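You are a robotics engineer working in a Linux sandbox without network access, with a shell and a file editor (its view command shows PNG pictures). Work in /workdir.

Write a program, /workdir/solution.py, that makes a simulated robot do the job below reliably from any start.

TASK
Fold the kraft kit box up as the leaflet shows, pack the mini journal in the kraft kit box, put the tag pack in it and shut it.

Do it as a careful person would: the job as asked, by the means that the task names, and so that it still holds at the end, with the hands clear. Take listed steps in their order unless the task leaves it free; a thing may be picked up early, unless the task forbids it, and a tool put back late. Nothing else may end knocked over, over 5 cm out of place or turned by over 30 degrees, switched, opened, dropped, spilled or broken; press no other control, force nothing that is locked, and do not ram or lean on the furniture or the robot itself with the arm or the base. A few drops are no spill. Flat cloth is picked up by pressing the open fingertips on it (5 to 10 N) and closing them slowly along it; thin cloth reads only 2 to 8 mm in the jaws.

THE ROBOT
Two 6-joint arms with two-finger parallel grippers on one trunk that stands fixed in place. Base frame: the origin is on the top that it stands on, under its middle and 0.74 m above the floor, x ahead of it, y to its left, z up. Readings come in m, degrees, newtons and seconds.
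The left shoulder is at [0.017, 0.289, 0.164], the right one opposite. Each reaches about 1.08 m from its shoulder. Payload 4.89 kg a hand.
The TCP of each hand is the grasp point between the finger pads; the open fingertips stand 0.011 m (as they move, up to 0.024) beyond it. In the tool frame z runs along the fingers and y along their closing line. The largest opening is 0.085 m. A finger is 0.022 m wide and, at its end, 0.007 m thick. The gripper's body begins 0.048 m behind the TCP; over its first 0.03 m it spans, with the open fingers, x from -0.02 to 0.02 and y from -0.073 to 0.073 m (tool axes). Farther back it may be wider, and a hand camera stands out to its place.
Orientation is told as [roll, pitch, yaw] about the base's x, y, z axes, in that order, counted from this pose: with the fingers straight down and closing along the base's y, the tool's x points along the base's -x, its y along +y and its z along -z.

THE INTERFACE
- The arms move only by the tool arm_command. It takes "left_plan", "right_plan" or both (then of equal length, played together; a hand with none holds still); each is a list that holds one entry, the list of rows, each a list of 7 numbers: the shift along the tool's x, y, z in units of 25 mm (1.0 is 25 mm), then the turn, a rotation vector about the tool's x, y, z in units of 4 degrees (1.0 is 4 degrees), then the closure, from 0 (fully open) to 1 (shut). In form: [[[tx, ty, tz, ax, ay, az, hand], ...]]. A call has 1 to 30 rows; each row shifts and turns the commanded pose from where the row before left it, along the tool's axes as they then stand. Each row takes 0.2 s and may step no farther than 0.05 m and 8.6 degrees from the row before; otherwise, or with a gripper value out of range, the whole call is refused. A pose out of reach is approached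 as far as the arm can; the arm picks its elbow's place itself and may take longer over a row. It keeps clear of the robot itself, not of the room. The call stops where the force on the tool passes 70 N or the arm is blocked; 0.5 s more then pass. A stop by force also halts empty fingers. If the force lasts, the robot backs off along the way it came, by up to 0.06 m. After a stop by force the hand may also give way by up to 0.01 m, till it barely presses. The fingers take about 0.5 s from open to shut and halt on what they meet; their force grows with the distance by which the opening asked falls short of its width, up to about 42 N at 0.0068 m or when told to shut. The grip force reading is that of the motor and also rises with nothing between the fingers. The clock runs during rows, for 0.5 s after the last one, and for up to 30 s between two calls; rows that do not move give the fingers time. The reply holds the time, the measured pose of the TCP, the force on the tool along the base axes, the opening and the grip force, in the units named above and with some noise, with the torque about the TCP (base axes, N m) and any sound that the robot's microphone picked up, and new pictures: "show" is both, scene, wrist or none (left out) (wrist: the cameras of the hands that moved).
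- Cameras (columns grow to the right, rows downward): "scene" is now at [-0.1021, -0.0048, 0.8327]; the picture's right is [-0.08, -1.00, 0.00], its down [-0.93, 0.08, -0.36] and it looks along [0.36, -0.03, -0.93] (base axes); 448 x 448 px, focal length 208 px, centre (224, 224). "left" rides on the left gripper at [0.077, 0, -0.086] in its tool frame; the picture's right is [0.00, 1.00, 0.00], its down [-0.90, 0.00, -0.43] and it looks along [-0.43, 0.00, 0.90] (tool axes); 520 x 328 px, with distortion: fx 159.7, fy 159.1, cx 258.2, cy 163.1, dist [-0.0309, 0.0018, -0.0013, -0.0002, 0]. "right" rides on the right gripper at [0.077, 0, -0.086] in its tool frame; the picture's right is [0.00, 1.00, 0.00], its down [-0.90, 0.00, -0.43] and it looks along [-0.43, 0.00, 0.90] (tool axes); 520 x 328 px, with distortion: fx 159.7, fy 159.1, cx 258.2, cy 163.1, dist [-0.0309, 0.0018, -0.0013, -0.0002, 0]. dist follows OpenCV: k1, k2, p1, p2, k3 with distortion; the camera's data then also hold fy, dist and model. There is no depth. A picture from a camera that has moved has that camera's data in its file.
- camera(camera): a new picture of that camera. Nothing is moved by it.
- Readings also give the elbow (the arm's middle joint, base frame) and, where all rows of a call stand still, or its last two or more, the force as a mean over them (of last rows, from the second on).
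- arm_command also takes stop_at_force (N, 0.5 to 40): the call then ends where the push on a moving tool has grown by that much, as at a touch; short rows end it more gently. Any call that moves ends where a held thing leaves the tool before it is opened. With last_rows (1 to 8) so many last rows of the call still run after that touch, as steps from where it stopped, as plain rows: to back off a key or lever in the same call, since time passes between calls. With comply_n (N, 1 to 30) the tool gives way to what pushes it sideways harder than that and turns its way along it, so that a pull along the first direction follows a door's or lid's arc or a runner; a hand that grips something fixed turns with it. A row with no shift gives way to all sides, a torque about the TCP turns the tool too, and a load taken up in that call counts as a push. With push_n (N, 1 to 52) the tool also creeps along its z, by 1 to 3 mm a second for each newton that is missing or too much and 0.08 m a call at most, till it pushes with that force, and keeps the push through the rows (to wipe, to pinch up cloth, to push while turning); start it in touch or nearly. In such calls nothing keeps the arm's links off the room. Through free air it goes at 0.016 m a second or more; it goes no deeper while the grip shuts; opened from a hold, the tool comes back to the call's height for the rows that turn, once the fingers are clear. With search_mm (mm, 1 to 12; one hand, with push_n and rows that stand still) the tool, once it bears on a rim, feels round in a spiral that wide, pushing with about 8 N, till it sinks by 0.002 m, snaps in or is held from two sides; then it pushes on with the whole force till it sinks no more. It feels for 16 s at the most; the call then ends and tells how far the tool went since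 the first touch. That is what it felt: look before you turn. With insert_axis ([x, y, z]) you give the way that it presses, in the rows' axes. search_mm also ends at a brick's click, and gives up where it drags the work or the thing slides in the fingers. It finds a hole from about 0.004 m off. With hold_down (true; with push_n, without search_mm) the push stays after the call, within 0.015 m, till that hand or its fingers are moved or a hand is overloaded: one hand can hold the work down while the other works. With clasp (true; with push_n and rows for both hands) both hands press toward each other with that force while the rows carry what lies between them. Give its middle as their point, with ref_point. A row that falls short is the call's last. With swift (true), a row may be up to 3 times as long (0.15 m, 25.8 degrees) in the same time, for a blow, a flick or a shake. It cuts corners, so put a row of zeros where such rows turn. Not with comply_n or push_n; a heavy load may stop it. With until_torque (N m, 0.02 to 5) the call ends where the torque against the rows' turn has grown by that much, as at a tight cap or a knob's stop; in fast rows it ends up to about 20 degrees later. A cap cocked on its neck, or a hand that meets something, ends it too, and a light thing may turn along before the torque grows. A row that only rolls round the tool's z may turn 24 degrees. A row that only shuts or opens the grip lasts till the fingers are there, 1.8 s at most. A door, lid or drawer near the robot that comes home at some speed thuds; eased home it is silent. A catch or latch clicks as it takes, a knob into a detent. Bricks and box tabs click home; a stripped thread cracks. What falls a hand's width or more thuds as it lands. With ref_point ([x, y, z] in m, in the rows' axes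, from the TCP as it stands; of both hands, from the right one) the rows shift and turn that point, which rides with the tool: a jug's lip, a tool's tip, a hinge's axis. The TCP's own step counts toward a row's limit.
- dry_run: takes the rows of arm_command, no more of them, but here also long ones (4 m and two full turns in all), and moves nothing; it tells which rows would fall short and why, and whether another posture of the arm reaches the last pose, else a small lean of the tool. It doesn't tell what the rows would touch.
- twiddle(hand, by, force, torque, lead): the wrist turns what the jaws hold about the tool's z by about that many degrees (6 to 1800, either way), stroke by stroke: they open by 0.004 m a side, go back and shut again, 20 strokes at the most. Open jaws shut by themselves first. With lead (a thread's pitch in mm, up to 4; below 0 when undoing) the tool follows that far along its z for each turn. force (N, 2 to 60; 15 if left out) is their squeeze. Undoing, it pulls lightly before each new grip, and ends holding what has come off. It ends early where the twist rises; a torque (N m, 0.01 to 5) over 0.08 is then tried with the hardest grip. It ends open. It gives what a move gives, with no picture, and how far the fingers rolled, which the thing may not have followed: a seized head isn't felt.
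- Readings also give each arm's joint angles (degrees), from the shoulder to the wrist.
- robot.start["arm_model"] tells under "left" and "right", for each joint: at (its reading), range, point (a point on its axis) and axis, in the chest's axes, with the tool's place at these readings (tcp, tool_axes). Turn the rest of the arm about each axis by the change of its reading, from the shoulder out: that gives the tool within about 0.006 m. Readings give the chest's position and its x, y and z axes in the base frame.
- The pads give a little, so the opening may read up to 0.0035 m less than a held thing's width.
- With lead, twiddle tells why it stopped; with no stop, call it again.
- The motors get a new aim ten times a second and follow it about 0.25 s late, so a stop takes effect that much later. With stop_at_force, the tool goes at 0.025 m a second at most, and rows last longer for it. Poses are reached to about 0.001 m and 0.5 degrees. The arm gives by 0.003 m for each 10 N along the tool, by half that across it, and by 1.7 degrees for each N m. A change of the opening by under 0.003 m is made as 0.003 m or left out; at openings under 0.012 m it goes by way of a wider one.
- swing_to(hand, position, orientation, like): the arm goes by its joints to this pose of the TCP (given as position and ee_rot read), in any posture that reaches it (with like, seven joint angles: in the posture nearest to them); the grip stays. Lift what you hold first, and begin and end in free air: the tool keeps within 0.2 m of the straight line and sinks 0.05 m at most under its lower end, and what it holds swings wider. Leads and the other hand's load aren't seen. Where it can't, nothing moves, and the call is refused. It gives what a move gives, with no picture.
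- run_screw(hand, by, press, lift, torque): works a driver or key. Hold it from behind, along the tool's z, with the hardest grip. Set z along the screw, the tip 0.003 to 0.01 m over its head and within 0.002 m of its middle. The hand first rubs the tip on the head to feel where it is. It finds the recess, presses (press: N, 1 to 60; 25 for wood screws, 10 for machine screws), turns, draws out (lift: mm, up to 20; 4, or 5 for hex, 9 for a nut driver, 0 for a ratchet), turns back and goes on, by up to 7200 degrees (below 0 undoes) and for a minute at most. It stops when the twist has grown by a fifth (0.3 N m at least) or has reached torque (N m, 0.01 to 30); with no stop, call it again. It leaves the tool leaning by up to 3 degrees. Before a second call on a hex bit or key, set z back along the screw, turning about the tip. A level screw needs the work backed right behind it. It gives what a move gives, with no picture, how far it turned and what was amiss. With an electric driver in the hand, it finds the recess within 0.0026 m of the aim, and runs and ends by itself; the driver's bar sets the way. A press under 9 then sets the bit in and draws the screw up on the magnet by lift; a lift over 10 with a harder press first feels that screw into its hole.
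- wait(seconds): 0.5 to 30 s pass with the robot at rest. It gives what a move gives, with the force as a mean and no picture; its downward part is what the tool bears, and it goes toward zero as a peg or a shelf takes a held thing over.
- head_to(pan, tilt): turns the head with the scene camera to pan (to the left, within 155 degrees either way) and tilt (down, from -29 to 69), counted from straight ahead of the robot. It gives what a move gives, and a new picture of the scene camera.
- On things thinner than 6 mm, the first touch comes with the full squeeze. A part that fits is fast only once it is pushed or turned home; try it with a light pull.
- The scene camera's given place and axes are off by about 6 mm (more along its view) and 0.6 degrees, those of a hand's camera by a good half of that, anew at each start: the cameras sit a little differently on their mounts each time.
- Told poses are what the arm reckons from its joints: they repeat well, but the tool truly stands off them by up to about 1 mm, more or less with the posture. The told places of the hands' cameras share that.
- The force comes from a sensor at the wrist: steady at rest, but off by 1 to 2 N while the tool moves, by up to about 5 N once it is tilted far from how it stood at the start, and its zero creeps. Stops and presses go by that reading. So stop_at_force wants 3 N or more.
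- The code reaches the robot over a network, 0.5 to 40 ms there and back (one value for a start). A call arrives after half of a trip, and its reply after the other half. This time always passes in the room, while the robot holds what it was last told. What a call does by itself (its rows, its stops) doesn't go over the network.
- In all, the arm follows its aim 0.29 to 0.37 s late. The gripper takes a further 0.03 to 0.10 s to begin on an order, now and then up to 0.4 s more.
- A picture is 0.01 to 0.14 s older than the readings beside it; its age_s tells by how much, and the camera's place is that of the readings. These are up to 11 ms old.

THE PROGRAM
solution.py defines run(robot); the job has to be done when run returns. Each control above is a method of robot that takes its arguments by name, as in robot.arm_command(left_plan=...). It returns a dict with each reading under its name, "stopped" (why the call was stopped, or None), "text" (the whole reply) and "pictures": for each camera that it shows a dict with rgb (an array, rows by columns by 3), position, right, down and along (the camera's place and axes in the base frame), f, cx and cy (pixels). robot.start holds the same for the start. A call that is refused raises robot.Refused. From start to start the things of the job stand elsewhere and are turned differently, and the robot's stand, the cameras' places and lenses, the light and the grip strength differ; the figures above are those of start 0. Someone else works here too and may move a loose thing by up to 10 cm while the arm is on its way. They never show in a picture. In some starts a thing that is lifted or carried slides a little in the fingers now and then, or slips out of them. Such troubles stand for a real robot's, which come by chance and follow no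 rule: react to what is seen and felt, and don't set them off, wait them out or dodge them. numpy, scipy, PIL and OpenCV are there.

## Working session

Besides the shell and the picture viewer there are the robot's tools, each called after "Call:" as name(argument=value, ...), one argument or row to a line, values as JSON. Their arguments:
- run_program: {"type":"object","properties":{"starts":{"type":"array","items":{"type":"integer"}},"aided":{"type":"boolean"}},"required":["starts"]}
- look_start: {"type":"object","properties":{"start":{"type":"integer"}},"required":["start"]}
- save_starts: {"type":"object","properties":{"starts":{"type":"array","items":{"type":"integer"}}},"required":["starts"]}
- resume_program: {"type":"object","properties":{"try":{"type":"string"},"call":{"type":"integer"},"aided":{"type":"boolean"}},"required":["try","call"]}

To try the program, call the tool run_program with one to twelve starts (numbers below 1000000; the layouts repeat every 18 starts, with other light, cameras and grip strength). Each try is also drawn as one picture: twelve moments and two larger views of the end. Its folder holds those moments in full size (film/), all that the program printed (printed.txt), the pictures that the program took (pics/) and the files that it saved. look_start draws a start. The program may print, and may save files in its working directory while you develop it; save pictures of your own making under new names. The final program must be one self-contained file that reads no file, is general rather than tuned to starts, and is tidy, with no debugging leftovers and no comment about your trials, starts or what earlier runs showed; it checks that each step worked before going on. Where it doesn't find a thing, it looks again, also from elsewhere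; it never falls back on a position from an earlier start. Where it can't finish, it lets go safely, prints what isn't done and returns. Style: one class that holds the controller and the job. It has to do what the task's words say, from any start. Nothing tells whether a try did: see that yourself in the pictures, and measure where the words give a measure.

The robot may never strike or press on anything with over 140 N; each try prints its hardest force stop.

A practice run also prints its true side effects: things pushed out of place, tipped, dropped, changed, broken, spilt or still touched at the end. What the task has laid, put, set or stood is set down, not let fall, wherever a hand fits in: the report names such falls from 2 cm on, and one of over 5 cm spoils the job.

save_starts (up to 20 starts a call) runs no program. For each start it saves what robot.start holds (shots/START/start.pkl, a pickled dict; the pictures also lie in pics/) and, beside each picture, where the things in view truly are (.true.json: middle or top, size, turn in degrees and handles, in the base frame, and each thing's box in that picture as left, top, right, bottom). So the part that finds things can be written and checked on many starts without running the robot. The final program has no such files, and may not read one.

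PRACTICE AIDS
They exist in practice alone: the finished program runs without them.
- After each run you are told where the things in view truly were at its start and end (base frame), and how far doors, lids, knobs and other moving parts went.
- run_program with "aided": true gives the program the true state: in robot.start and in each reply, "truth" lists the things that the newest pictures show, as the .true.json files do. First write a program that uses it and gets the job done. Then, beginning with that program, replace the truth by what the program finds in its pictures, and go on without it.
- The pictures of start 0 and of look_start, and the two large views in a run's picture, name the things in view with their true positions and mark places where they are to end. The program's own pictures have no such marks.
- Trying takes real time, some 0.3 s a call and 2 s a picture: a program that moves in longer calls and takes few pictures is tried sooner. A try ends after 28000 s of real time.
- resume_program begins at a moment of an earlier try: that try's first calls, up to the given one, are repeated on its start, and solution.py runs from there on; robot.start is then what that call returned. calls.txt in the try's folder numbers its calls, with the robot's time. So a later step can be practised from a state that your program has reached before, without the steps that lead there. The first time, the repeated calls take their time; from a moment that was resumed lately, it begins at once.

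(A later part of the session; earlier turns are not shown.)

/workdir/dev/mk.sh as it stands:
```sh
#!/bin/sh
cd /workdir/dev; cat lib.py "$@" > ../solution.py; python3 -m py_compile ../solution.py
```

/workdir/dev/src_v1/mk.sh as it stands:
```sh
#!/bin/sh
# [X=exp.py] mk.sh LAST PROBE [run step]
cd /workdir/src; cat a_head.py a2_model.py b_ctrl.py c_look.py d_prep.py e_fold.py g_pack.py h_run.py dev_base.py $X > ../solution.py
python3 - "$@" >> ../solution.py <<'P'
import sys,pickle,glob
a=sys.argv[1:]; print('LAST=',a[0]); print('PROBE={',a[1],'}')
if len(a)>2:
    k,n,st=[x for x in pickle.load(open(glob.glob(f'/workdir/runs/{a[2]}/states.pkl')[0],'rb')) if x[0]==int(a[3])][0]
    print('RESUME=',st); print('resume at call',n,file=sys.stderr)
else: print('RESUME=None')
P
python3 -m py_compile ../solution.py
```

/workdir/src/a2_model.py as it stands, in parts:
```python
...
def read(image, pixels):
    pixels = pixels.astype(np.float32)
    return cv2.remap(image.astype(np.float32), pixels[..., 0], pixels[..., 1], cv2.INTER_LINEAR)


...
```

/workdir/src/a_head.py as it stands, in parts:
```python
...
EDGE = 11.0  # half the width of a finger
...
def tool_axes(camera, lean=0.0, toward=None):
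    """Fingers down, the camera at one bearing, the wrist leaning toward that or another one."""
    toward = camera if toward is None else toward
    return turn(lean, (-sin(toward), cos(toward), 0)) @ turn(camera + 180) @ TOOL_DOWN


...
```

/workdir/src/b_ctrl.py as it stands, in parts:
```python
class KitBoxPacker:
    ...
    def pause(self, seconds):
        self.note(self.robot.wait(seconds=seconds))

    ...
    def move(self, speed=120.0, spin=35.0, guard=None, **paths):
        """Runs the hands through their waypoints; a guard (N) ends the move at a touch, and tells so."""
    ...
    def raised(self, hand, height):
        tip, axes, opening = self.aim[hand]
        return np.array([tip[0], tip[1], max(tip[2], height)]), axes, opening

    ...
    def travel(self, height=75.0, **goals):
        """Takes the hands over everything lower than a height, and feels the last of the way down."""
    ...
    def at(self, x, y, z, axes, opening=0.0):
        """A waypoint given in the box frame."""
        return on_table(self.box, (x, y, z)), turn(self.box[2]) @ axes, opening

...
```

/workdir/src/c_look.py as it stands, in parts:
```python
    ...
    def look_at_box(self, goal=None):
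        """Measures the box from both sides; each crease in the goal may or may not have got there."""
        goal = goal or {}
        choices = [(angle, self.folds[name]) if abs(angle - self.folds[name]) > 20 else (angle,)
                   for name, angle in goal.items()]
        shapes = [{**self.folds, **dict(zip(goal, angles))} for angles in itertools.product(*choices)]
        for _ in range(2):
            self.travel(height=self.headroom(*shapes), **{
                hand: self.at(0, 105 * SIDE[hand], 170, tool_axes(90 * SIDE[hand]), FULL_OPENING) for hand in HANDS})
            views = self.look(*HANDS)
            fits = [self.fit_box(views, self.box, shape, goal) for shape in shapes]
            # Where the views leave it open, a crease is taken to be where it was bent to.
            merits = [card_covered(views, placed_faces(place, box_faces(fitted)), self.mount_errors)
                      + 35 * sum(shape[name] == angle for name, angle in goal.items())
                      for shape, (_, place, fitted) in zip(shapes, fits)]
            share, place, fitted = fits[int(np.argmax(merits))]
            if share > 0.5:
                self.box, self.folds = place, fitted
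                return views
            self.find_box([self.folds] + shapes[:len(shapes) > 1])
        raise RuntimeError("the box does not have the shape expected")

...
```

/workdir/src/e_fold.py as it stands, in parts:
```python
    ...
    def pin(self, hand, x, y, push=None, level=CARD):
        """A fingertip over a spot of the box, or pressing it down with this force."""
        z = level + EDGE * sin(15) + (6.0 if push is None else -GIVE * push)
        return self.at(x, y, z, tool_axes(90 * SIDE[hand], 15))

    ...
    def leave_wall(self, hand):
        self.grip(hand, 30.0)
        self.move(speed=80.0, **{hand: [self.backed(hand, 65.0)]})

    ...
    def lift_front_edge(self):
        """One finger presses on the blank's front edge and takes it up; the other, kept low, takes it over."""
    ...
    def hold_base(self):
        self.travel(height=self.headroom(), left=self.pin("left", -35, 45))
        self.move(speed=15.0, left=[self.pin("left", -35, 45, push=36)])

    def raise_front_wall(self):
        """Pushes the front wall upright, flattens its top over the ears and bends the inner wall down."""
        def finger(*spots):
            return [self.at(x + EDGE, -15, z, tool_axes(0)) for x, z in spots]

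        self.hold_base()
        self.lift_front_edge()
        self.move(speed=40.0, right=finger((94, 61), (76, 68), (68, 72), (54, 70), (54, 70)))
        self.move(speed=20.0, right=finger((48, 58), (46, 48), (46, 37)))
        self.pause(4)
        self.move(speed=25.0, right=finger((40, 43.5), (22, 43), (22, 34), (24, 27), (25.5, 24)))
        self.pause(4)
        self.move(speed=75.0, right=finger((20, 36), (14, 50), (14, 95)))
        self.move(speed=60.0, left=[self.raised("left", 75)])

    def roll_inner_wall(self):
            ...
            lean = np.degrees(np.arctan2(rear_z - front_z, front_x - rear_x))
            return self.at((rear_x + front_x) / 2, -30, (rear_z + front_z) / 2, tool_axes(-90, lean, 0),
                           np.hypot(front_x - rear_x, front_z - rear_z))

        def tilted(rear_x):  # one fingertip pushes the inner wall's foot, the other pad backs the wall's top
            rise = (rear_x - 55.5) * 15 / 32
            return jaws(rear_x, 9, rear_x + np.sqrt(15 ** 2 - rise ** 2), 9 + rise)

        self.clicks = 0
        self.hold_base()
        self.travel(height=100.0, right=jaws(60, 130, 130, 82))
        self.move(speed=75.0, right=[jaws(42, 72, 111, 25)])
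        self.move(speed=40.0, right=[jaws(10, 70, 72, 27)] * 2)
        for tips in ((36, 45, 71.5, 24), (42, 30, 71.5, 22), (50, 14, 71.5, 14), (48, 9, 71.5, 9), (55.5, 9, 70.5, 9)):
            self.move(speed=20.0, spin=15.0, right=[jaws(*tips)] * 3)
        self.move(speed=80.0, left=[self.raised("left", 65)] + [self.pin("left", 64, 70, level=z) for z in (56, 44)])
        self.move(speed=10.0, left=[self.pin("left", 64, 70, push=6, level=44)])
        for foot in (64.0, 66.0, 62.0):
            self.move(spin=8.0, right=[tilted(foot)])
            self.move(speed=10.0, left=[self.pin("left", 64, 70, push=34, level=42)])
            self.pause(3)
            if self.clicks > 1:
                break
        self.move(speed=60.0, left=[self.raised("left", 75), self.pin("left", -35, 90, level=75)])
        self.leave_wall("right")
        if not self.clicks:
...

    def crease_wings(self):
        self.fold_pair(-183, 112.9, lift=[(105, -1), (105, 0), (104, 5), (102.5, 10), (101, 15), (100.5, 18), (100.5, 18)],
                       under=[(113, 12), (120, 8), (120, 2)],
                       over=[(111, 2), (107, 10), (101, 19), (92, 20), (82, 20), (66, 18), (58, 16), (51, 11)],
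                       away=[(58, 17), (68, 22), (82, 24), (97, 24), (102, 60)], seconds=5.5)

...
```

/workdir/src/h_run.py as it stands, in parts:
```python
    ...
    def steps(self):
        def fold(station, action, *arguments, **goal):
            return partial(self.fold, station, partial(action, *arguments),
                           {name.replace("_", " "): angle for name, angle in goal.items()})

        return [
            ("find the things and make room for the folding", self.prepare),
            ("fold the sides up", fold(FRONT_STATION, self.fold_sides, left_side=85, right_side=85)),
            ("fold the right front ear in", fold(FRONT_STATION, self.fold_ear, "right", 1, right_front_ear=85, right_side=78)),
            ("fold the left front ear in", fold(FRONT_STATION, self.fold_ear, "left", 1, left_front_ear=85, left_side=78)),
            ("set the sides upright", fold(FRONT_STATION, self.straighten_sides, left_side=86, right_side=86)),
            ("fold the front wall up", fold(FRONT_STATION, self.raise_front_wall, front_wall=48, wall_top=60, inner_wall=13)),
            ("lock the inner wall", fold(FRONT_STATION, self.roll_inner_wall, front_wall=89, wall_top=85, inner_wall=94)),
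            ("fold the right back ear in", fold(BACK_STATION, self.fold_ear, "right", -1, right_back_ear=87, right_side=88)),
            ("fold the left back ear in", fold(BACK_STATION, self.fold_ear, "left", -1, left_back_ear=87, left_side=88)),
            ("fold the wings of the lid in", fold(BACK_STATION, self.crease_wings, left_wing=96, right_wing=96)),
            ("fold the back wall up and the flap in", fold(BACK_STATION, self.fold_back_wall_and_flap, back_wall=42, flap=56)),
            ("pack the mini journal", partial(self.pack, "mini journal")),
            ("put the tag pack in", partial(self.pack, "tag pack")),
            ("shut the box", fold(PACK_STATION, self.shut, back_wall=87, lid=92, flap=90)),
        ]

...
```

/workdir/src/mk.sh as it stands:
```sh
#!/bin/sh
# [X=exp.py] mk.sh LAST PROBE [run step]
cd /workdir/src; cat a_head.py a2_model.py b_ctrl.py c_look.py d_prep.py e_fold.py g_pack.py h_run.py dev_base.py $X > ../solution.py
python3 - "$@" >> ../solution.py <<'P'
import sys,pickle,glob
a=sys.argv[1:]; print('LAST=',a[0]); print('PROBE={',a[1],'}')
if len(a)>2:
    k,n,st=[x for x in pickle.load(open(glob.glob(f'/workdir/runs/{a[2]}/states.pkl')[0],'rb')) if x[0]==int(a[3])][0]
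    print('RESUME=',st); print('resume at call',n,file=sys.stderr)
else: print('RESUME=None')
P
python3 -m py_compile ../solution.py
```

```bash
cd /workdir && cat runs/045_start2/log.txt | cut -c1-220 | head -14; awk '/\[6\] call/{f=1} f' runs/045_start2/moves.txt | head -26 | cut -c1-220
```

```text
202s [5] call 0 fold the front wall up
252s  look 0.82 F48 T67 I8 moved [-0 -0 -0] err[-0.5 -0.0 -0.1] S+86 S-82 E+84 E-84 F52 T57 I13 e+-9
252s [6] call 22 lock the inner wall
288s  !! roll_inner_wall 288s |L [64.7 70.3 44.5] e[0.7 0.3 9.8] F[-5 2 27] -> F90 T81 I100 tab[62.4 1.3] err[-1.3 -0.6 -0.6] heard: click, click
300s  look 0.88 F88 T71 I94 moved [1 0 -0] err[-0.7 0.3 -0.2] S+88 S-88 F89 T79 I100
300s FAIL RuntimeError('the wall top stays at 71 degrees')
368s  look 0.88 F88 T71 I94 moved [0 -1 -1] err[-0.2 -0.0 -0.2] T85 I94
368s FAIL RuntimeError('the tabs have not clicked home')
433s  look 0.88 F88 T72 I94 moved [0 0 -1] err[-1.1 -0.2 -0.2] 
433s FAIL RuntimeError('the tabs have not clicked home')
499s  look 0.88 F88 T72 I94 moved [-0 -0 -1] err[-0.3 0.3 0.1] 
499s FAIL RuntimeError('the tabs have not clicked home')
504s GAVE UP
## [6] call 22 lock the inner wall
hold_base.travel 255s |L [-36.1 44.0 54.5] e[-1.1 -1.0 -0.5]
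hold_base.descend 258s |L [-34.5 44.9 10.9]
hold_base 259s |L [-34.4 44.9 5.1] e[0.6 -0.1 10.1] F[-7 -1 31]
roll_inner_wall.travel 262s |lF[-7 -2 31] |R [95.3 -30.5 106.9] F[-2 -0 -2]
roll_inner_wall 264s |lF[-7 -2 31] |R [76.6 -30.6 50.4] e[0.1 -0.6 1.9] F[-2 -1 -2] -> F52 T57 I13 tab[69.5 73.2] err[-1.3 -0.6 -0.1]
roll_inner_wall 266s |lF[-6 -1 31] |R [41.4 -30.5 49.5] F[2 -1 -0] w75.1 -> F86 T56 I13 tab[29.7 61.9] err[-1.3 -0.6 -0.1]
roll_inner_wall 268s |lF[-7 -1 31] |R [58.3 -30.5 37.3] e[4.5 -0.5 2.8] F[9 -2 0] w48.8 -> F70 T73 I24 tab[37.8 51.9] err[-0.5 -0.0 0.2]
roll_inner_wall 270s |lF[-7 -1 31] |R [57.8 -30.2 31.3] e[1.0 -0.2 5.3] F[-0 -3 7] w43.7 -> F73 T46 I69 tab[37.0 39.8] err[-0.5 -0.0 0.2]
roll_inner_wall 272s |lF[-4 -1 30] |R [60.3 -29.8 12.4] e[-0.4 0.2 -1.6] F[-2 3 -1] w26.0 -> F89 T16 I132 tab[45.9 13.3] err[-1.9 0.2 -0.1]
roll_inner_wall 274s |lF[-4 -2 30] |R [60.7 -30.0 11.1] e[1.0 0.0 2.1] F[4 -0 4] w23.2 -> F90 T55 I100 tab[46.3 8.0] err[-1.9 0.2 -0.1]
roll_inner_wall 277s |lF[-2 -2 32] |R [63.9 -30.4 9.8] e[0.9 -0.4 0.8] F[4 -1 2] w13.9 -> F89 T63 I109 tab[56.8 3.9] err[-0.5 -0.0 0.2]
roll_inner_wall 280s |L [63.2 70.3 52.0] e[-0.8 0.3 -0.8] -> F90 T64 I109 tab[57.6 3.6] err[0.9 -0.3 0.2]
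roll_inner_wall 281s |L [63.9 70.4 46.7] e[-0.1 0.4 1.7] F[-2 -1 7] -> F89 T65 I108 tab[57.7 3.5] err[0.9 -0.3 0.2]
roll_inner_wall 286s |lF[-1 -1 5] |R [71.3 -29.8 11.6] F[3 -1 3] w16.8 -> F90 T70 I110 tab[62.4 2.4] err[-1.9 0.2 -0.6]
##  !! roll_inner_wall 288s |L [64.7 70.3 44.5] e[0.7 0.3 9.8] F[-5 2 27] -> F90 T81 I100 tab[62.4 1.3] err[-1.3 -0.6 -0.6] heard: click, click
roll_inner_wall 294s |L [-34.9 89.5 82.8] -> F90 T81 I100 tab[62.4 1.3] err[-1.3 -0.6 -0.1]
leave_wall.grip 296s |R [70.8 -29.7 10.9] w30.0
leave_wall 298s |R [54.1 -29.9 73.3] w30.0
look_at_box.travel 299s |L [-0.4 104.0 168.9] e[-0.4 -1.0 -1.1] |R [0.0 -105.3 169.4]
##  look 0.88 F88 T71 I94 moved [1 0 -0] err[-0.7 0.3 -0.2] S+88 S-88 F89 T79 I100
## FAIL RuntimeError('the wall top stays at 71 degrees')
let_go 303s |L [-1.3 103.2 168.8] |R [-0.3 -106.1 169.3]
let_go 305s |L [-1.3 103.1 218.8] |R [-0.3 -106.0 220.2]
let_go 306s |L [-1.2 103.1 218.7] |R [-0.3 -106.0 219.9]
hold_base.travel 308s |L [-35.7 45.4 54.8]
```

```bash
cd /workdir && awk '/\[6\] call/{f=1} f' runs/045_start2/moves.txt | sed -n 27,52p | cut -c1-200
```

```text
hold_base.descend 310s |L [-34.5 45.6 12.0]
hold_base 312s |L [-34.5 45.8 5.0] e[0.5 0.8 10.0] F[-7 -1 28]
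roll_inner_wall.travel 315s |lF[-7 -1 29] |R [94.5 -29.6 106.7] F[-2 -0 -2]
roll_inner_wall 316s |lF[-7 -0 28] |R [76.5 -30.2 49.3] F[-2 -0 -2] -> F89 T79 I100 tab[61.3 1.5] err[-1.5 -0.3 -0.2]
roll_inner_wall 319s |lF[-6 -1 28] |R [40.6 -29.7 48.4] F[-2 -0 -2] w74.8 -> F89 T79 I100 tab[61.3 1.5] err[-1.5 -0.3 -0.2]
roll_inner_wall 321s |lF[-7 -1 28] |R [53.4 -29.4 34.8] F[-2 -0 -2] w40.8 -> F89 T78 I101 tab[61.2 1.7] err[-0.7 0.3 0.6]
roll_inner_wall 323s |lF[-6 -1 28] |R [56.1 -28.9 26.6] e[-0.6 1.1 0.6] w30.7 -> F89 T78 I101 tab[61.2 1.7] err[-0.7 0.3 0.6]
roll_inner_wall 325s |lF[-6 -1 28] |R [60.2 -29.8 14.5] w22.1 -> F89 T78 I101 tab[61.3 1.7] err[-0.7 0.3 0.6]
roll_inner_wall 327s |lF[-6 -1 28] |R [60.0 -29.8 9.6] F[2 0 1] w22.3 -> F89 T78 I101 tab[61.3 1.7] err[-0.7 0.3 0.6]
roll_inner_wall 328s |lF[-6 -1 28] |R [63.2 -30.0 9.4] F[3 -1 -0] w15.6 -> F89 T77 I102 tab[61.3 1.8] err[-0.7 0.3 0.6]
roll_inner_wall 331s |L [64.0 71.2 53.3] e[0.0 1.2 0.5] -> F89 T77 I102 tab[61.3 1.8] err[0.2 0.8 0.6]
roll_inner_wall 333s |L [64.5 71.3 46.0] e[0.5 1.3 1.0] -> F89 T77 I102 tab[61.3 1.8] err[0.2 0.8 0.6]
roll_inner_wall 336s |R [70.5 -29.6 12.2] e[-0.8 0.4 1.2] F[3 -1 2] w16.1 -> F91 T76 I104 tab[62.5 1.7] err[-1.2 1.1 0.1]
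roll_inner_wall 339s |L [65.2 70.6 44.8] e[1.2 0.6 10.1] F[-4 2 30] -> F90 T79 I102 tab[62.5 1.5] err[-2.0 0.5 0.1]
roll_inner_wall 344s |lF[-5 2 29] |R [72.4 -29.9 11.8] w18.0 -> F91 T80 I100 tab[62.5 1.2] err[-2.6 1.3 0.1]
roll_inner_wall 344s |L [65.1 70.5 44.6] e[1.1 0.5 9.9] F[-5 2 29] -> F91 T80 I100 tab[62.5 1.2] err[-2.6 1.3 0.1]
roll_inner_wall 351s |lF[-2 -2 30] |R [69.6 -30.0 10.9] F[2 2 -0] w15.1 -> F90 T85 I96 tab[62.5 0.7] err[-1.5 -0.3 1.4]
roll_inner_wall 352s |L [66.0 70.6 44.2] e[2.0 0.6 9.5] F[-2 -2 29] -> F90 T86 I95 tab[62.4 0.6] err[-1.5 -0.3 1.4]
roll_inner_wall 358s |L [-35.3 89.4 82.0] e[-0.3 -0.6 -1.8] -> F89 T86 I94 tab[62.3 0.6] err[-0.7 0.3 0.6]
leave_wall.grip 360s |R [69.3 -30.0 10.6] w30.0
leave_wall 362s |R [56.1 -29.8 74.1] w30.0
let_go 363s |L [-35.0 89.4 82.1] |R [55.8 -30.1 74.6] F[2 -0 -1] w43.9
let_go 364s |L [-35.7 103.0 131.0] e[-0.7 0.8 0.7] |R [46.2 -29.9 123.6] w43.9
let_go 365s |L [-35.8 103.0 130.9] e[-0.8 0.8 0.6] |R [46.3 -29.9 123.5] w43.9
look_at_box.travel 367s |L [-0.2 105.5 170.8] |R [-0.5 -105.4 169.7]
##  look 0.88 F88 T71 I94 moved [0 -1 -1] err[-0.2 -0.0 -0.2] T85 I94
```

```bash
cd /workdir/src && python3 - <<'P'
s=open('e_fold.py').read()
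old=s[s.index("        for foot in (64.0, 66.0, 62.0):"):s.index("    def crease_wings")]
new='''        for _ in range(2):
            for foot in (64.0, 66.0, 62.0):
                self.move(spin=8.0, right=[tilted(foot)])
                self.move(speed=10.0, left=[self.pin("left", 64, 70, push=34, level=42)])
            self.pause(4)
            if self.clicks > 1:
                break
        self.move(speed=60.0, left=[self.raised("left", 75), self.pin("left", -35, 90, level=75)])
        self.leave_wall("right")
        if not self.clicks:
            raise RuntimeError("the tabs have not clicked home")
        self.folds.update({"wall top": 85.0, "inner wall": 94.0, "left front ear": 89.0, "right front ear": 89.0})

'''
s=s.replace(old,new).replace("        self.clicks = 0\n        self.hold_base()","        self.hold_base()")
open('e_fold.py','w').write(s)
P
sed -i 's/front_wall=89, wall_top=85, inner_wall=94/front_wall=89/' h_run.py && sh mk.sh 13 "'roll_inner_wall':'FTI','shut':'BLPW'" 044_start2 5
```

```text
resume at call 100
```

Call:
resume_program(
  try="044_start2",
  call=100,
  aided=true,
)

```text
start 2: the program ran to its end; ended at 601 s after 247 calls; force stops 0; side effects: none; picture: runs/046_start2/film.png
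truly, at the start (base frame, m): kraft kit box middle [0.195, 0.011, 0.002], turned 102.0 degrees; mini journal middle [0.194, -0.279, 0.009], turned 28.0 degrees; kraft kit box inside top [0.194, 0.011, 0.003], turned 102.0 degrees; tag pack middle [0.209, 0.187, 0.008], turned -54.0 degrees; kraft kit box inner wall middle [0.326, 0.04, 0.002], turned to 0.0 degrees (shut 90.0, open 0.0); kraft kit box wall top middle [0.305, 0.035, 0.002], turned to -0.0 degrees (shut 90.0, open 0.0); kraft kit box front wall middle [0.282, 0.03, 0.002], turned to -0.0 degrees (shut 90.0, open 0.0); kraft kit box right front ear middle [0.261, 0.134, 0.002], turned to 0.0 degrees (shut 90.0, open 0.0)
truly, at the end (base frame, m): kraft kit box inside top [0.285, -0.056, 0.003], turned 58.0 degrees; kraft kit box left lid wing middle [0.24, -0.123, 0.025], turned to 94.9 degrees (shut 90.0, open 0.0); kraft kit box right lid wing middle [0.325, 0.016, 0.025], turned to 90.9 degrees (shut 90.0, open 0.0); kraft kit box left side middle [0.241, -0.13, 0.021], turned to 89.1 degrees (shut 90.0, open 0.0); kraft kit box right side middle [0.332, 0.017, 0.021], turned to 89.1 degrees (shut 90.0, open 0.0); kraft kit box lid middle [0.28, -0.053, 0.04], turned to 93.9 degrees (shut 90.0, open 0.0); kraft kit box wall top middle [0.342, -0.091, 0.041], turned to 75.2 degrees (shut 90.0, open 0.0); kraft kit box inner wall middle [0.339, -0.089, 0.023], turned to 103.4 degrees (shut 90.0, open 0.0); kraft kit box back wall middle [0.226, -0.02, 0.021], turned to 86.8 degrees (shut 90.0, open 0.0); kraft kit box front wall middle [0.345, -0.093, 0.021], turned to 89.5 degrees (shut 90.0, open 0.0)
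truly, parts that move: kraft kit box inner wall turns from 90 (shut) to 0 (open) degrees: 0 at the start, -0.2 to 130.7 on the way, 103.4 at the end; kraft kit box wall top turns from 90 (shut) to 0 (open) degrees: -0 at the start, -0.1 to 98.7 on the way, 75.2 at the end; kraft kit box front wall turns from 90 (shut) to 0 (open) degrees: -0 at the start, -0 to 90.8 on the way, 89.5 at the end; kraft kit box right front ear turns from 90 (shut) to 0 (open) degrees: 0 at the start, 0 to 94 on the way, 89.4 at the end; kraft kit box left side turns from 90 (shut) to 0 (open) degrees: 82.4 at the start, 81.4 to 90.7 on the way, 89.1 at the end; kraft kit box right side turns from 90 (shut) to 0 (open) degrees: 85.8 at the start, 84 to 90.6 on the way, 89.1 at the end; kraft kit box left front ear turns from 90 (shut) to 0 (open) degrees: 83.6 at the start, 83.6 to 97 on the way, 89.5 at the end; kraft kit box left back ear turns from 90 (shut) to 0 (open) degrees: -0.4 at the start, -0.4 to 147.8 on the way, 90 at the end
```

```bash
cd /workdir && cat runs/046_start2/log.txt | cut -c1-200; awk '/\[13\] call/{f=1} f' runs/046_start2/moves.txt | cut -c1-200; grep roll_inner runs/046_start2/moves.txt | tail -9 | cut -c1-160
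```

```text
202s [5] call 0 fold the front wall up
251s  look 0.82 F49 T65 I9 moved [-1 0 -0] err[-1.2 -0.0 -0.2] S+86 S-82 E+84 E-84 F52 T57 I15 e+-9
251s [6] call 22 lock the inner wall
285s  !! roll_inner_wall 285s |L [63.2 70.8 43.5] e[-0.8 0.8 8.9] F[-8 -1 28] -> F90 T81 I100 tab[62.4 1.3] err[-0.6 -0.8 0.6] heard: click, click
304s  look 0.89 F87 moved [2 1 -2] err[-1.4 -0.2 -0.2] S+88 S-88 F89 T82 I97
304s [7] call 82 fold the right back ear in
323s  look 0.66 moved [-0 1 -0] err[-0.7 0.6 -0.2] 
346s  look 0.68 e-85 S-88 moved [0 -0 0] err[-1.0 0.2 -0.1] e-86
346s [8] call 103 fold the left back ear in
371s  look 0.70 e+92 S+89 moved [0 -0 -0] err[-0.7 0.1 -0.1] e+88
371s [9] call 114 fold the wings of the lid in
399s  look 0.72 W+95 W-94 moved [-0 0 -0] err[-0.9 0.4 -0.4] W+97 W-96
399s [10] call 125 fold the back wall up and the flap in
467s  look 0.79 B42 P56 moved [-2 1 -0] err[-2.0 0.3 -0.1] T77 I102 B41 W+90 P56
467s [11] call 152 pack the mini journal
472s   mini journal [301 -271 -76] err [-0 1 0]
504s  look 0.78 moved [-0 0 -0] err[-2.3 0.2 -0.1] 
504s [12] call 169 put the tag pack in
508s   tag pack [306 276 62] err [-0 -0 -1]
541s  look 0.77 moved [0 -0 -0] err[-2.0 0.2 -0.2] 
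541s [13] call 186 shut the box
601s  look 0.76 B88 L90 P90 moved [2 -2 0] err[2.7 -0.0 -0.2] B87 L94 P86
601s DONE S+89 S-89 E+89 E-90 F90 T75 I103 e+90 e-90 B87 L94 W+91 W-95 P86
## [13] call 186 shut the box
take_wall.travel 545s |L [65.6 80.4 65.5] w29.5
take_wall.descend 548s |L [65.1 48.0 26.7] w29.5
take_wall.grip 549s |L [65.1 47.8 26.2] w9.6
shut.travel 554s |R [-215.5 0.5 95.0]
shut 558s |R [6.6 -1.0 137.9] -> B91 L41 W+90 W-96 P56 err[0.2 0.4 -0.2]
shut 559s |R [39.9 -1.2 134.7] e[0.4 -1.2 -0.2] -> B91 L42 W+90 W-96 P56 err[0.2 0.4 -0.2]
shut.grip 561s |L [65.4 48.3 26.7] w30.4
shut 568s |L [-100.8 -0.3 14.3] -> B91 L41 W+91 W-96 P58 err[2.4 0.7 -1.0]
shut 570s |L [-81.2 -0.2 15.2] F[-3 -1 -1] -> B90 L40 W+91 W-96 P62 err[0.2 0.4 -0.7]
shut 571s |R [50.8 -0.8 119.3] -> B90 L48 W+91 W-96 P72 err[-0.3 1.3 -0.7]
shut 572s |R [59.7 -1.0 101.6] e[1.7 -1.0 0.4] F[3 -0 1] -> B90 L56 W+91 W-96 P79 err[-0.3 1.3 -0.7]
shut 574s |R [62.6 -0.8 87.3] e[1.7 -0.8 0.1] F[4 -1 2] -> B90 L62 W+91 W-96 P91 err[0.2 0.4 -0.7]
shut 575s |R [64.3 -1.0 74.0] e[2.4 -1.0 0.4] F[5 0 2] -> B90 L68 W+91 W-96 P100 err[0.2 0.4 -0.7]
shut 576s |lF[-5 -1 0] |R [65.5 -0.7 65.2] e[2.0 -0.7 0.4] F[5 -0 2] -> B89 L72 W+91 W-96 P103 err[0.2 0.4 -0.7]
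shut 577s |R [67.4 -0.7 55.8] e[2.1 -0.7 -0.3] F[4 0 0] -> B90 L76 W+91 W-96 P102 err[0.2 0.4 -0.7]
shut 578s |R [69.1 -0.8 49.6] e[2.3 -0.8 0.1] F[4 -0 0] -> B90 L79 W+91 W-96 P100 err[0.2 0.4 -0.7]
shut 579s |lF[-5 -1 0] |R [69.0 -0.7 45.2] e[2.1 -0.7 -0.4] F[5 -1 0] -> B90 L81 W+91 W-96 P99 err[0.2 0.4 -0.7]
shut 581s |R [77.4 -0.9 46.5] -> B86 L83 W+91 W-96 P90 err[0.2 0.4 -0.7]
shut 583s |R [36.8 -0.5 84.6] -> B85 L82 W+91 W-96 P89 err[0.2 0.4 -0.7]
shut 586s |R [36.9 -0.3 41.1] F[1 -1 2] -> B87 L93 W+91 W-96 P86 err[0.2 0.4 -0.7]
shut 593s |R [36.6 -0.7 51.2] e[0.6 -0.7 -0.8] -> B87 L94 W+91 W-96 P86 err[0.2 0.4 -0.7]
shut 594s |L [-101.6 -0.8 20.1] |R [36.7 -0.7 89.3] e[0.7 -0.7 -0.7] -> B87 L94 W+91 W-96 P86 err[0.2 0.4 -0.7]
look_at_box.travel 600s |L [0.2 104.2 170.2] |R [-0.6 -106.2 169.0] e[-0.6 -1.2 -1.0]
##  look 0.76 B88 L90 P90 moved [2 -2 0] err[2.7 -0.0 -0.2] B87 L94 P86
## DONE S+89 S-89 E+89 E-90 F90 T75 I103 e+90 e-90 B87 L94 W+91 W-95 P86
roll_inner_wall 279s |L [62.5 70.4 51.8] e[-1.5 0.4 -1.0] -> F89 T62 I107 tab[55.1 4.4] err[0.2 -0.3 0.1]
roll_inner_wall 281s |L [63.5 70.5 47.1] e[-0.5 0.5 2.1] F[-2 -0 8] -> F89 T64 I105 tab[55.1 4.2] err[0.2 -0.3 0.1]
roll_inner_wall 283s |R [71.0 -29.9 11.2] w16.8 -> F90 T71 I109 tab[62.4 2.4] err[-1.2 -0.0 0.1]
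##  !! roll_inner_wall 285s |L [63.2 70.8 43.5] e[-0.8 0.8 8.9] F[-8 -1 28] -> F90 T81 I100 tab[62.4 1.3] err[-0.6 -0.8 0.6] heard: click, click
roll_inner_wall 287s |lF[-9 1 28] |R [72.6 -30.3 10.6] F[3 0 -0] w18.7 -> F90 T82 I98 tab[62.5 1.1] err[-2.0 -0.6 0.6]
roll_inner_wall 288s |L [63.3 70.8 43.2] e[-0.7 0.8 8.5] F[-9 1 28] -> F90 T82 I98 tab[62.5 1.1] err[-2.0 -0.6 0.6]
roll_inner_wall 290s |lF[-5 -0 27] |R [69.6 -30.5 10.0] F[3 -3 1] w16.1 -> F90 T83 I98 tab[62.5 1.0] err[-1.4 -1.4 1.4]
roll_inner_wall 290s |L [64.7 70.4 43.2] e[0.7 0.4 8.6] F[-5 -0 27] -> F90 T83 I98 tab[62.5 1.0] err[-1.4 -1.4 1.4]
roll_inner_wall 298s |L [-35.7 89.6 81.6] e[-0.7 -0.4 -2.2] -> F89 T84 I97 tab[62.5 0.9] err[-1.4 -1.4 1.4]
```

View /workdir/runs/046_start2/film.png

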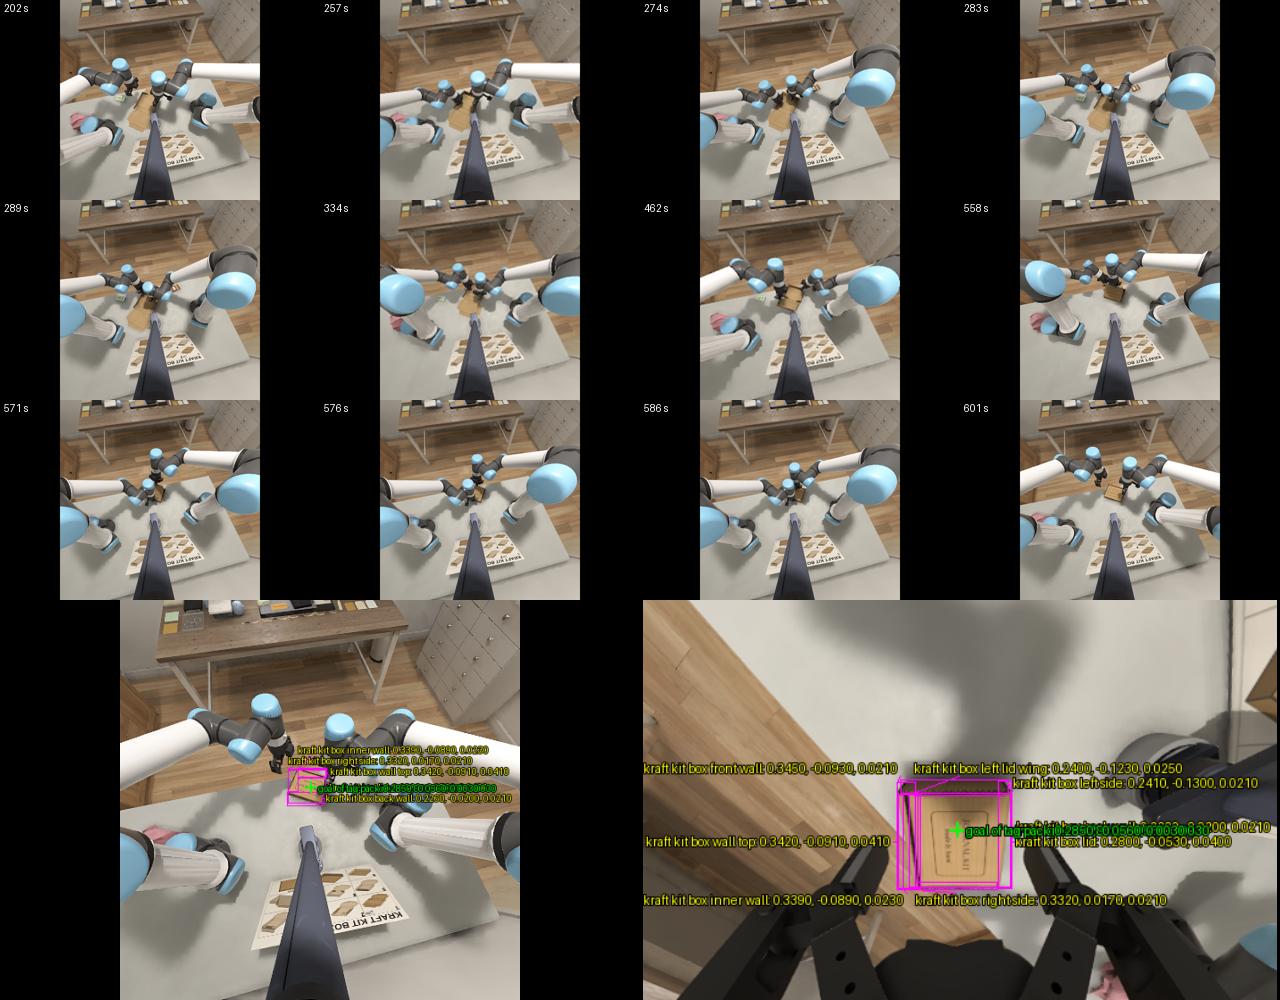

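```bash
cd /workdir/src && cp e_fold.py ../dev/e_fold_v2.py && python3 - <<'P'
s=open('e_fold.py').read()
old=s[s.index("    def raise_front_wall"):s.index("    def crease_wings")]
new='''    def wiping(self, y, *spots):
        """A path for the right hand, by the (x, z) of the rear edge of its fingertips."""
        return [self.at(x + EDGE, y, z, tool_axes(0)) for x, z in spots]

    def raise_front_wall(self):
        """Pushes the front wall upright and creases its top over the ears."""
        self.hold_base()
        if self.folds["front wall"] < 25:
            self.lift_front_edge()
        else:
            self.travel(height=110.0, right=self.wiping(-15, (135, 40))[0])
        self.move(speed=40.0, right=self.wiping(-15, (94, 61), (76, 68), (68, 72), (54, 70), (54, 70)))
        self.move(speed=20.0, right=self.wiping(-15, (48, 58), (46, 48), (46, 37)))
        self.move(speed=25.0, right=self.wiping(-15, (40, 43.5), (22, 43), (22, 34), (24, 27), (25.5, 24)))
        self.pause(5)
        self.move(speed=75.0, right=self.wiping(-15, (20, 36), (14, 50), (14, 95)))
        self.move(speed=60.0, left=[self.raised("left", 75)])

    def roll_inner_wall(self):
        """One hand holds the wall's top down, the other pinches the inner wall in till its tabs click."""
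        def jaws(rear_x, rear_z, front_x=72.0, rise=0.0):
            lean = np.degrees(np.arctan2(-rise, front_x - rear_x))
            return self.at((rear_x + front_x) / 2, 52, rear_z + rise / 2, tool_axes(90, lean, 0), np.hypot(front_x - rear_x, rise))

        def tilted(rear_x):  # one fingertip pushes the inner wall's foot, the other pad backs the wall's top
            rise = (rear_x - 55.5) * 15 / 32
            return jaws(rear_x, 9, rear_x + np.sqrt(15 ** 2 - rise ** 2), rise)

        self.hold_base()
        self.travel(height=110.0, right=self.wiping(-60, (105, 56))[0])
        self.move(speed=30.0, right=self.wiping(-60, (64, 55), (47, 52), (46, 48), (46, 38.5)))
        self.move(speed=80.0, left=[self.raised("left", 70), jaws(30, 70, 76), jaws(30, 50, 76)])
        for foot in ((31, 40, 74), (34.5, 27, 73), (45, 15), (50, 10), (55.5, 9, 70.5)):
            self.move(speed=20.0, left=[jaws(*foot)] * 2)
        for _ in range(2):
            for foot in (64.0, 66.0, 62.0):
                self.move(spin=8.0, left=[tilted(foot)])
                self.move(speed=10.0, right=self.wiping(-60, (50, 34)))
            self.pause(3)
            if self.clicks > 1:
                break
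        self.move(speed=60.0, right=self.wiping(-60, (50, 75)) + self.wiping(-100, (50, 75)))
        self.leave_wall("left")
        if not self.clicks:
            raise RuntimeError("the tabs have not clicked home")
        self.folds.update({"wall top": 87.0, "inner wall": 92.0, "left front ear": 89.0, "right front ear": 89.0})

'''
s=s.replace(old,new)
open('e_fold.py','w').write(s)
P
sh mk.sh 6 "'roll_inner_wall':'FTI','shut':'BLPW'" 046_start2 6; python3 f1.py 6 2; sed -n 120,124p ../runs/046_start2/calls.txt
```

```text
2
   nudge [210.  20. -35.]
  t=254
120 251.2 s wait
121 251.2 s camera
122 251.2 s camera
123 254.8 s arm_command
124 257.2 s arm_commandresume at call 22
```

Call:
resume_program(
  try="046_start2",
  call=122,
  aided=true,
)

```text
start 2: the program ran to its end; ended at 330 s after 88 calls; force stops 0; side effects: none; picture: runs/047_start2/film.png
truly, at the start (base frame, m): kraft kit box middle [0.195, 0.011, 0.002], turned 102.0 degrees; mini journal middle [0.194, -0.279, 0.009], turned 28.0 degrees; kraft kit box inside top [0.194, 0.011, 0.003], turned 102.0 degrees; tag pack middle [0.209, 0.187, 0.008], turned -54.0 degrees; kraft kit box inner wall middle [0.326, 0.04, 0.002], turned to 0.0 degrees (shut 90.0, open 0.0); kraft kit box wall top middle [0.305, 0.035, 0.002], turned to -0.0 degrees (shut 90.0, open 0.0); kraft kit box front wall middle [0.282, 0.03, 0.002], turned to -0.0 degrees (shut 90.0, open 0.0); kraft kit box right front ear middle [0.261, 0.134, 0.002], turned to 0.0 degrees (shut 90.0, open 0.0)
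truly, at the end (base frame, m): kraft kit box middle [0.24, 0.007, 0.002], turned 49.0 degrees; mini journal middle [0.301, -0.272, 0.009], turned 14.0 degrees; kraft kit box inside top [0.239, 0.008, 0.003], turned 49.0 degrees; tag pack middle [0.306, 0.276, 0.008], turned -27.0 degrees; kraft kit box right side middle [0.297, 0.074, 0.021], turned to 85.8 degrees (shut 90.0, open 0.0); kraft kit box left side middle [0.182, -0.061, 0.021], turned to 82.4 degrees (shut 90.0, open 0.0); kraft kit box right back ear middle [0.233, 0.133, 0.021], turned to -9.3 degrees (shut 90.0, open 0.0); kraft kit box inner wall middle [0.298, -0.043, 0.052], turned to 29.2 degrees (shut 90.0, open 0.0); kraft kit box left back ear middle [0.115, -0.004, 0.021], turned to -0.4 degrees (shut 90.0, open 0.0); kraft kit box left front ear middle [0.25, -0.087, 0.024], turned to 83.7 degrees (shut 90.0, open 0.0); kraft kit box right front ear middle [0.334, 0.011, 0.023], turned to 83.8 degrees (shut 90.0, open 0.0); kraft kit box back wall middle [0.173, 0.065, 0.002], turned to -0.0 degrees (shut 90.0, open 0.0); kraft kit box front wall middle [0.302, -0.046, 0.017], turned to 52.3 degrees (shut 90.0, open 0.0); kraft kit box right lid wing middle [0.17, 0.194, 0.002], turned to 0.1 degrees (shut 90.0, open 0.0); kraft kit box left lid wing middle [0.045, 0.047, 0.002], turned to 0.1 degrees (shut 90.0, open 0.0); kraft kit box lid middle [0.109, 0.119, 0.002], turned to 0.0 degrees (shut 90.0, open 0.0)
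truly, parts that move: kraft kit box inner wall turns from 90 (shut) to 0 (open) degrees: 0 at the start, -0.2 to 56 on the way, 29.2 at the end; kraft kit box wall top turns from 90 (shut) to 0 (open) degrees: -0 at the start, -0.1 to 98.7 on the way, 57 at the end; kraft kit box front wall turns from 90 (shut) to 0 (open) degrees: -0 at the start, -0 to 90.8 on the way, 52.3 at the end; kraft kit box right front ear turns from 90 (shut) to 0 (open) degrees: 0 at the start, 0 to 94 on the way, 83.8 at the end; kraft kit box left side turns from 90 (shut) to 0 (open) degrees: 82.4 at the start, 81.4 to 90.7 on the way, 82.4 at the end; kraft kit box right side turns from 90 (shut) to 0 (open) degrees: 85.8 at the start, 84.5 to 90.6 on the way, 85.8 at the end; kraft kit box left front ear turns from 90 (shut) to 0 (open) degrees: 83.6 at the start, 83.6 to 97 on the way, 83.7 at the end; kraft kit box left back ear turns from 90 (shut) to 0 (open) degrees: -0.4 at the start, -0.4 to -0.4 on the way, -0.4 at the end
Trying to lock the inner wall: the tabs have not clicked home.
Trying to lock the inner wall: no two edges of the blank are in reach.
Trying to lock the inner wall: no two edges of the blank are in reach.
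Trying to lock the inner wall: no two edges of the blank are in reach.
```

```bash
cd /workdir && cat runs/047_start2/moves.txt | head -40 | cut -c1-180
```

```text
## [6] call 0 lock the inner wall
hold_base.travel 253s |L [-35.5 44.4 54.0] e[-0.5 -0.6 -1.0]
hold_base.descend 256s |L [-34.3 45.3 11.6]
hold_base 258s |L [-34.5 45.3 5.0] e[0.5 0.3 10.0] F[-8 -1 32]
roll_inner_wall.travel 262s |lF[-7 -1 31] |R [115.0 -60.6 55.9]
roll_inner_wall 265s |lF[-6 -1 32] |R [55.9 -60.0 42.6] e[-1.1 0.0 4.1] F[0 -4 13] -> F79 T82 I21 tab[29.7 41.1] err[-1.2 -0.0 -0.2]
roll_inner_wall 268s |L [53.8 51.9 50.5] w46.4 |rF[-0 -3 12] -> F78 T84 I20 tab[29.7 40.2] err[-1.2 -0.0 -0.2]
roll_inner_wall 270s |L [53.4 52.7 41.4] e[0.9 0.7 1.4] F[-1 0 4] w43.7 |rF[1 -3 12] -> F78 T85 I19 tab[29.8 40.0] err[-1.2 -0.0 -0.2]
roll_inner_wall 271s |L [61.0 52.4 37.7] e[7.3 0.4 10.7] F[10 1 23] w40.8 |rF[-6 1 8] -> F81 T92 I18 tab[28.7 33.4] err[-1.2 -0.0 -0.2]
roll_inner_wall 273s |L [67.6 52.4 29.8] e[9.1 0.4 14.8] F[16 0 32] w34.8 -> F91 T98 I52 tab[41.7 4.3] err[-1.5 2.2 -2.8]
roll_inner_wall 275s |L [62.5 52.1 19.5] e[1.5 0.1 9.5] F[-2 1 23] w30.7 -> F91 T98 I56 tab[44.0 3.1] err[-3.7 1.8 -2.0]
roll_inner_wall 276s |L [62.4 52.3 18.9] e[-0.6 0.3 9.9] F[-9 -0 27] w31.2 -> F91 T98 I56 tab[44.1 3.1] err[-3.7 1.8 -2.0]
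roll_inner_wall 279s |L [71.2 52.0 12.5] e[-0.0 0.0 1.5] F[-0 3 3] w31.2 -> F90 T97 I50 tab[39.9 6.1] err[-16.9 -3.9 5.1]
roll_inner_wall 281s |R [60.6 -59.6 36.1] e[-0.4 0.4 2.1] F[-2 -3 2] -> F90 T97 I50 tab[40.2 5.9] err[-17.7 -4.4 4.2]
roll_inner_wall 282s |L [72.5 52.2 12.9] e[-0.6 0.2 1.5] F[-0 1 3] w31.2 -> F90 T97 I50 tab[40.3 5.9] err[-19.1 -4.2 4.2]
roll_inner_wall 283s |R [60.3 -60.0 34.3] F[-1 -2 -1] -> F90 T97 I50 tab[40.4 5.8] err[-19.1 -4.2 4.2]
roll_inner_wall 284s |L [69.0 52.1 10.2] F[-2 2 -1] w31.2 -> F84 T84 I39 tab[30.4 23.4] err[-25.5 -3.8 4.2]
roll_inner_wall 285s |R [60.6 -60.0 35.2] e[-0.4 0.0 1.2] F[1 -3 2] -> F84 T84 I39 tab[30.4 23.4] err[-25.5 -3.8 4.2]
roll_inner_wall 290s |L [71.4 52.4 11.4] w31.2 -> F84 T84 I39 tab[30.3 24.0] err[-25.5 -3.8 4.2]
roll_inner_wall 291s |R [60.6 -60.1 35.3] e[-0.4 -0.1 1.3] F[-1 -2 3] -> F84 T84 I39 tab[30.3 24.0] err[-25.5 -3.8 4.2]
roll_inner_wall 292s |L [73.2 52.5 12.2] w31.2 -> F84 T84 I39 tab[30.3 24.0] err[-25.5 -3.8 4.2]
roll_inner_wall 293s |R [60.6 -60.1 35.3] e[-0.4 -0.1 1.3] F[-1 -2 3] -> F84 T84 I39 tab[30.3 24.0] err[-25.5 -3.8 4.2]
roll_inner_wall 294s |L [69.4 52.1 10.8] F[-2 1 -2] w31.2 -> F83 T84 I39 tab[30.3 24.3] err[-25.5 -3.8 4.2]
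roll_inner_wall 295s |R [60.6 -60.0 35.5] e[-0.4 -0.0 1.5] F[1 -3 3] -> F83 T84 I39 tab[30.3 24.3] err[-25.5 -3.8 4.2]
roll_inner_wall 301s |R [60.8 -99.8 75.6] -> F80 T79 I39 tab[30.7 30.1] err[-26.0 -3.0 4.2]
leave_wall.grip 302s |L [68.9 51.7 12.1] e[-0.4 -0.3 1.6] F[-2 0 3] w33.1
leave_wall 305s |L [56.3 51.9 74.1] w29.5
let_go 306s |L [56.0 51.9 74.2] w43.7 |R [60.8 -99.6 75.6]
let_go 308s |L [46.4 52.1 123.1] w43.7 |R [61.0 -100.4 125.5]
let_go 308s |L [46.4 52.1 122.8] w43.7 |R [61.0 -100.4 125.3]
look_at_box.travel 313s |L [-0.3 104.6 169.7] |R [0.2 -105.2 170.1]
##  look 0.63 F48 moved [29 -16 -5] err[-0.8 -0.1 -0.2] S+86 S-82 E+84 E-84 F52 T57 I29 e+-9
## FAIL RuntimeError('the tabs have not clicked home')
let_go 316s |L [-42.7 97.3 169.6] |R [-22.9 -111.6 170.1]
let_go 318s |L [-43.0 97.3 219.3] |R [-22.8 -111.8 219.9]
let_go 318s |L [-43.0 97.2 219.4] |R [-22.8 -111.7 220.0]
## FAIL RuntimeError('no two edges of the blank are in reach')
let_go 320s |L [-43.0 97.2 219.4] |R [-22.8 -111.7 220.0]
let_go 321s |L [-43.2 97.3 269.5] |R [-22.9 -111.9 270.0]
let_go 322s |L [-42.9 97.3 269.3] |R [-22.9 -111.8 269.9]
```

```bash
cd /workdir/src && python3 - <<'P'
s=open('e_fold.py').read()
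s=s.replace("self.wiping(-60, (64, 55), (47, 52), (46, 48), (46, 38.5)))","self.wiping(-60, (68, 60), (54, 55), (53, 48), (53, 39)))\n        self.move(speed=15.0, right=self.wiping(-60, (44, 38.5), (47, 38.5)))")
s=s.replace("self.wiping(-60, (50, 34))","self.wiping(-60, (47, 34))").replace("self.wiping(-60, (50, 75)) + self.wiping(-100, (50, 75))","self.wiping(-60, (47, 75)) + self.wiping(-100, (47, 75))")
open('e_fold.py','w').write(s)
P
sh mk.sh 6 "'roll_inner_wall':'FTI','shut':'BLPW'" 046_start2 6
```

```text
resume at call 22
```

Call:
resume_program(
  try="046_start2",
  call=122,
  aided=true,
)

```text
start 2: the program ran to its end; ended at 417 s after 144 calls; force stops 1, the hardest at 73 N; side effects: none; picture: runs/048_start2/film.png
truly, at the start (base frame, m): kraft kit box middle [0.195, 0.011, 0.002], turned 102.0 degrees; mini journal middle [0.194, -0.279, 0.009], turned 28.0 degrees; kraft kit box inside top [0.194, 0.011, 0.003], turned 102.0 degrees; tag pack middle [0.209, 0.187, 0.008], turned -54.0 degrees; kraft kit box inner wall middle [0.326, 0.04, 0.002], turned to 0.0 degrees (shut 90.0, open 0.0); kraft kit box wall top middle [0.305, 0.035, 0.002], turned to -0.0 degrees (shut 90.0, open 0.0); kraft kit box front wall middle [0.282, 0.03, 0.002], turned to -0.0 degrees (shut 90.0, open 0.0); kraft kit box right front ear middle [0.261, 0.134, 0.002], turned to 0.0 degrees (shut 90.0, open 0.0)
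truly, at the end (base frame, m): kraft kit box middle [0.182, 0.041, 0.002], turned 55.0 degrees; mini journal middle [0.301, -0.272, 0.009], turned 14.0 degrees; kraft kit box inside top [0.181, 0.042, 0.003], turned 55.0 degrees; tag pack middle [0.306, 0.276, 0.008], turned -27.0 degrees; kraft kit box right side middle [0.232, 0.114, 0.021], turned to 85.8 degrees (shut 90.0, open 0.0); kraft kit box left side middle [0.131, -0.032, 0.021], turned to 82.3 degrees (shut 90.0, open 0.0); kraft kit box left front ear middle [0.201, -0.051, 0.024], turned to 83.6 degrees (shut 90.0, open 0.0); kraft kit box inner wall middle [0.251, -0.006, 0.052], turned to 23.1 degrees (shut 90.0, open 0.0); kraft kit box right front ear middle [0.275, 0.055, 0.023], turned to 83.6 degrees (shut 90.0, open 0.0); kraft kit box right back ear middle [0.162, 0.167, 0.021], turned to -9.3 degrees (shut 90.0, open 0.0); kraft kit box left back ear middle [0.059, 0.019, 0.021], turned to 0.9 degrees (shut 90.0, open 0.0); kraft kit box front wall middle [0.25, -0.006, 0.016], turned to 46.0 degrees (shut 90.0, open 0.0); kraft kit box back wall middle [0.109, 0.092, 0.002], turned to -0.0 degrees (shut 90.0, open 0.0); kraft kit box right lid wing middle [0.094, 0.22, 0.002], turned to 0.2 degrees (shut 90.0, open 0.0); kraft kit box left lid wing middle [-0.016, 0.062, 0.002], turned to -0.2 degrees (shut 90.0, open 0.0); kraft kit box lid middle [0.041, 0.14, 0.002], turned to 0.1 degrees (shut 90.0, open 0.0)
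truly, parts that move: kraft kit box inner wall turns from 90 (shut) to 0 (open) degrees: 0 at the start, 0 to 55.5 on the way, 23.1 at the end; kraft kit box wall top turns from 90 (shut) to 0 (open) degrees: -0 at the start, -0 to 97.6 on the way, 56.8 at the end; kraft kit box front wall turns from 90 (shut) to 0 (open) degrees: -0 at the start, -0 to 90.7 on the way, 46 at the end; kraft kit box right front ear turns from 90 (shut) to 0 (open) degrees: 0 at the start, 0 to 93.6 on the way, 83.6 at the end; kraft kit box right side turns from 90 (shut) to 0 (open) degrees: 85.8 at the start, 85.6 to 90.5 on the way, 85.8 at the end; kraft kit box left side turns from 90 (shut) to 0 (open) degrees: 82.3 at the start, 82.2 to 90.5 on the way, 82.3 at the end; kraft kit box left front ear turns from 90 (shut) to 0 (open) degrees: 83.6 at the start, 83 to 98.8 on the way, 83.6 at the end; kraft kit box right back ear turns from 90 (shut) to 0 (open) degrees: -9.3 at the start, -9.3 to -9.3 on the way, -9.3 at the end
Trying to lock the inner wall: the tabs have not clicked home.
Trying to lock the inner wall: a hand met something on its way down.
Trying to lock the inner wall: a hand met something on its way down.
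Trying to lock the inner wall: stopped in row 5 (left hand): the force on the tool passed its limit at 73 N (the readings are from after the stop); the commanded pose is now the measured one.
```

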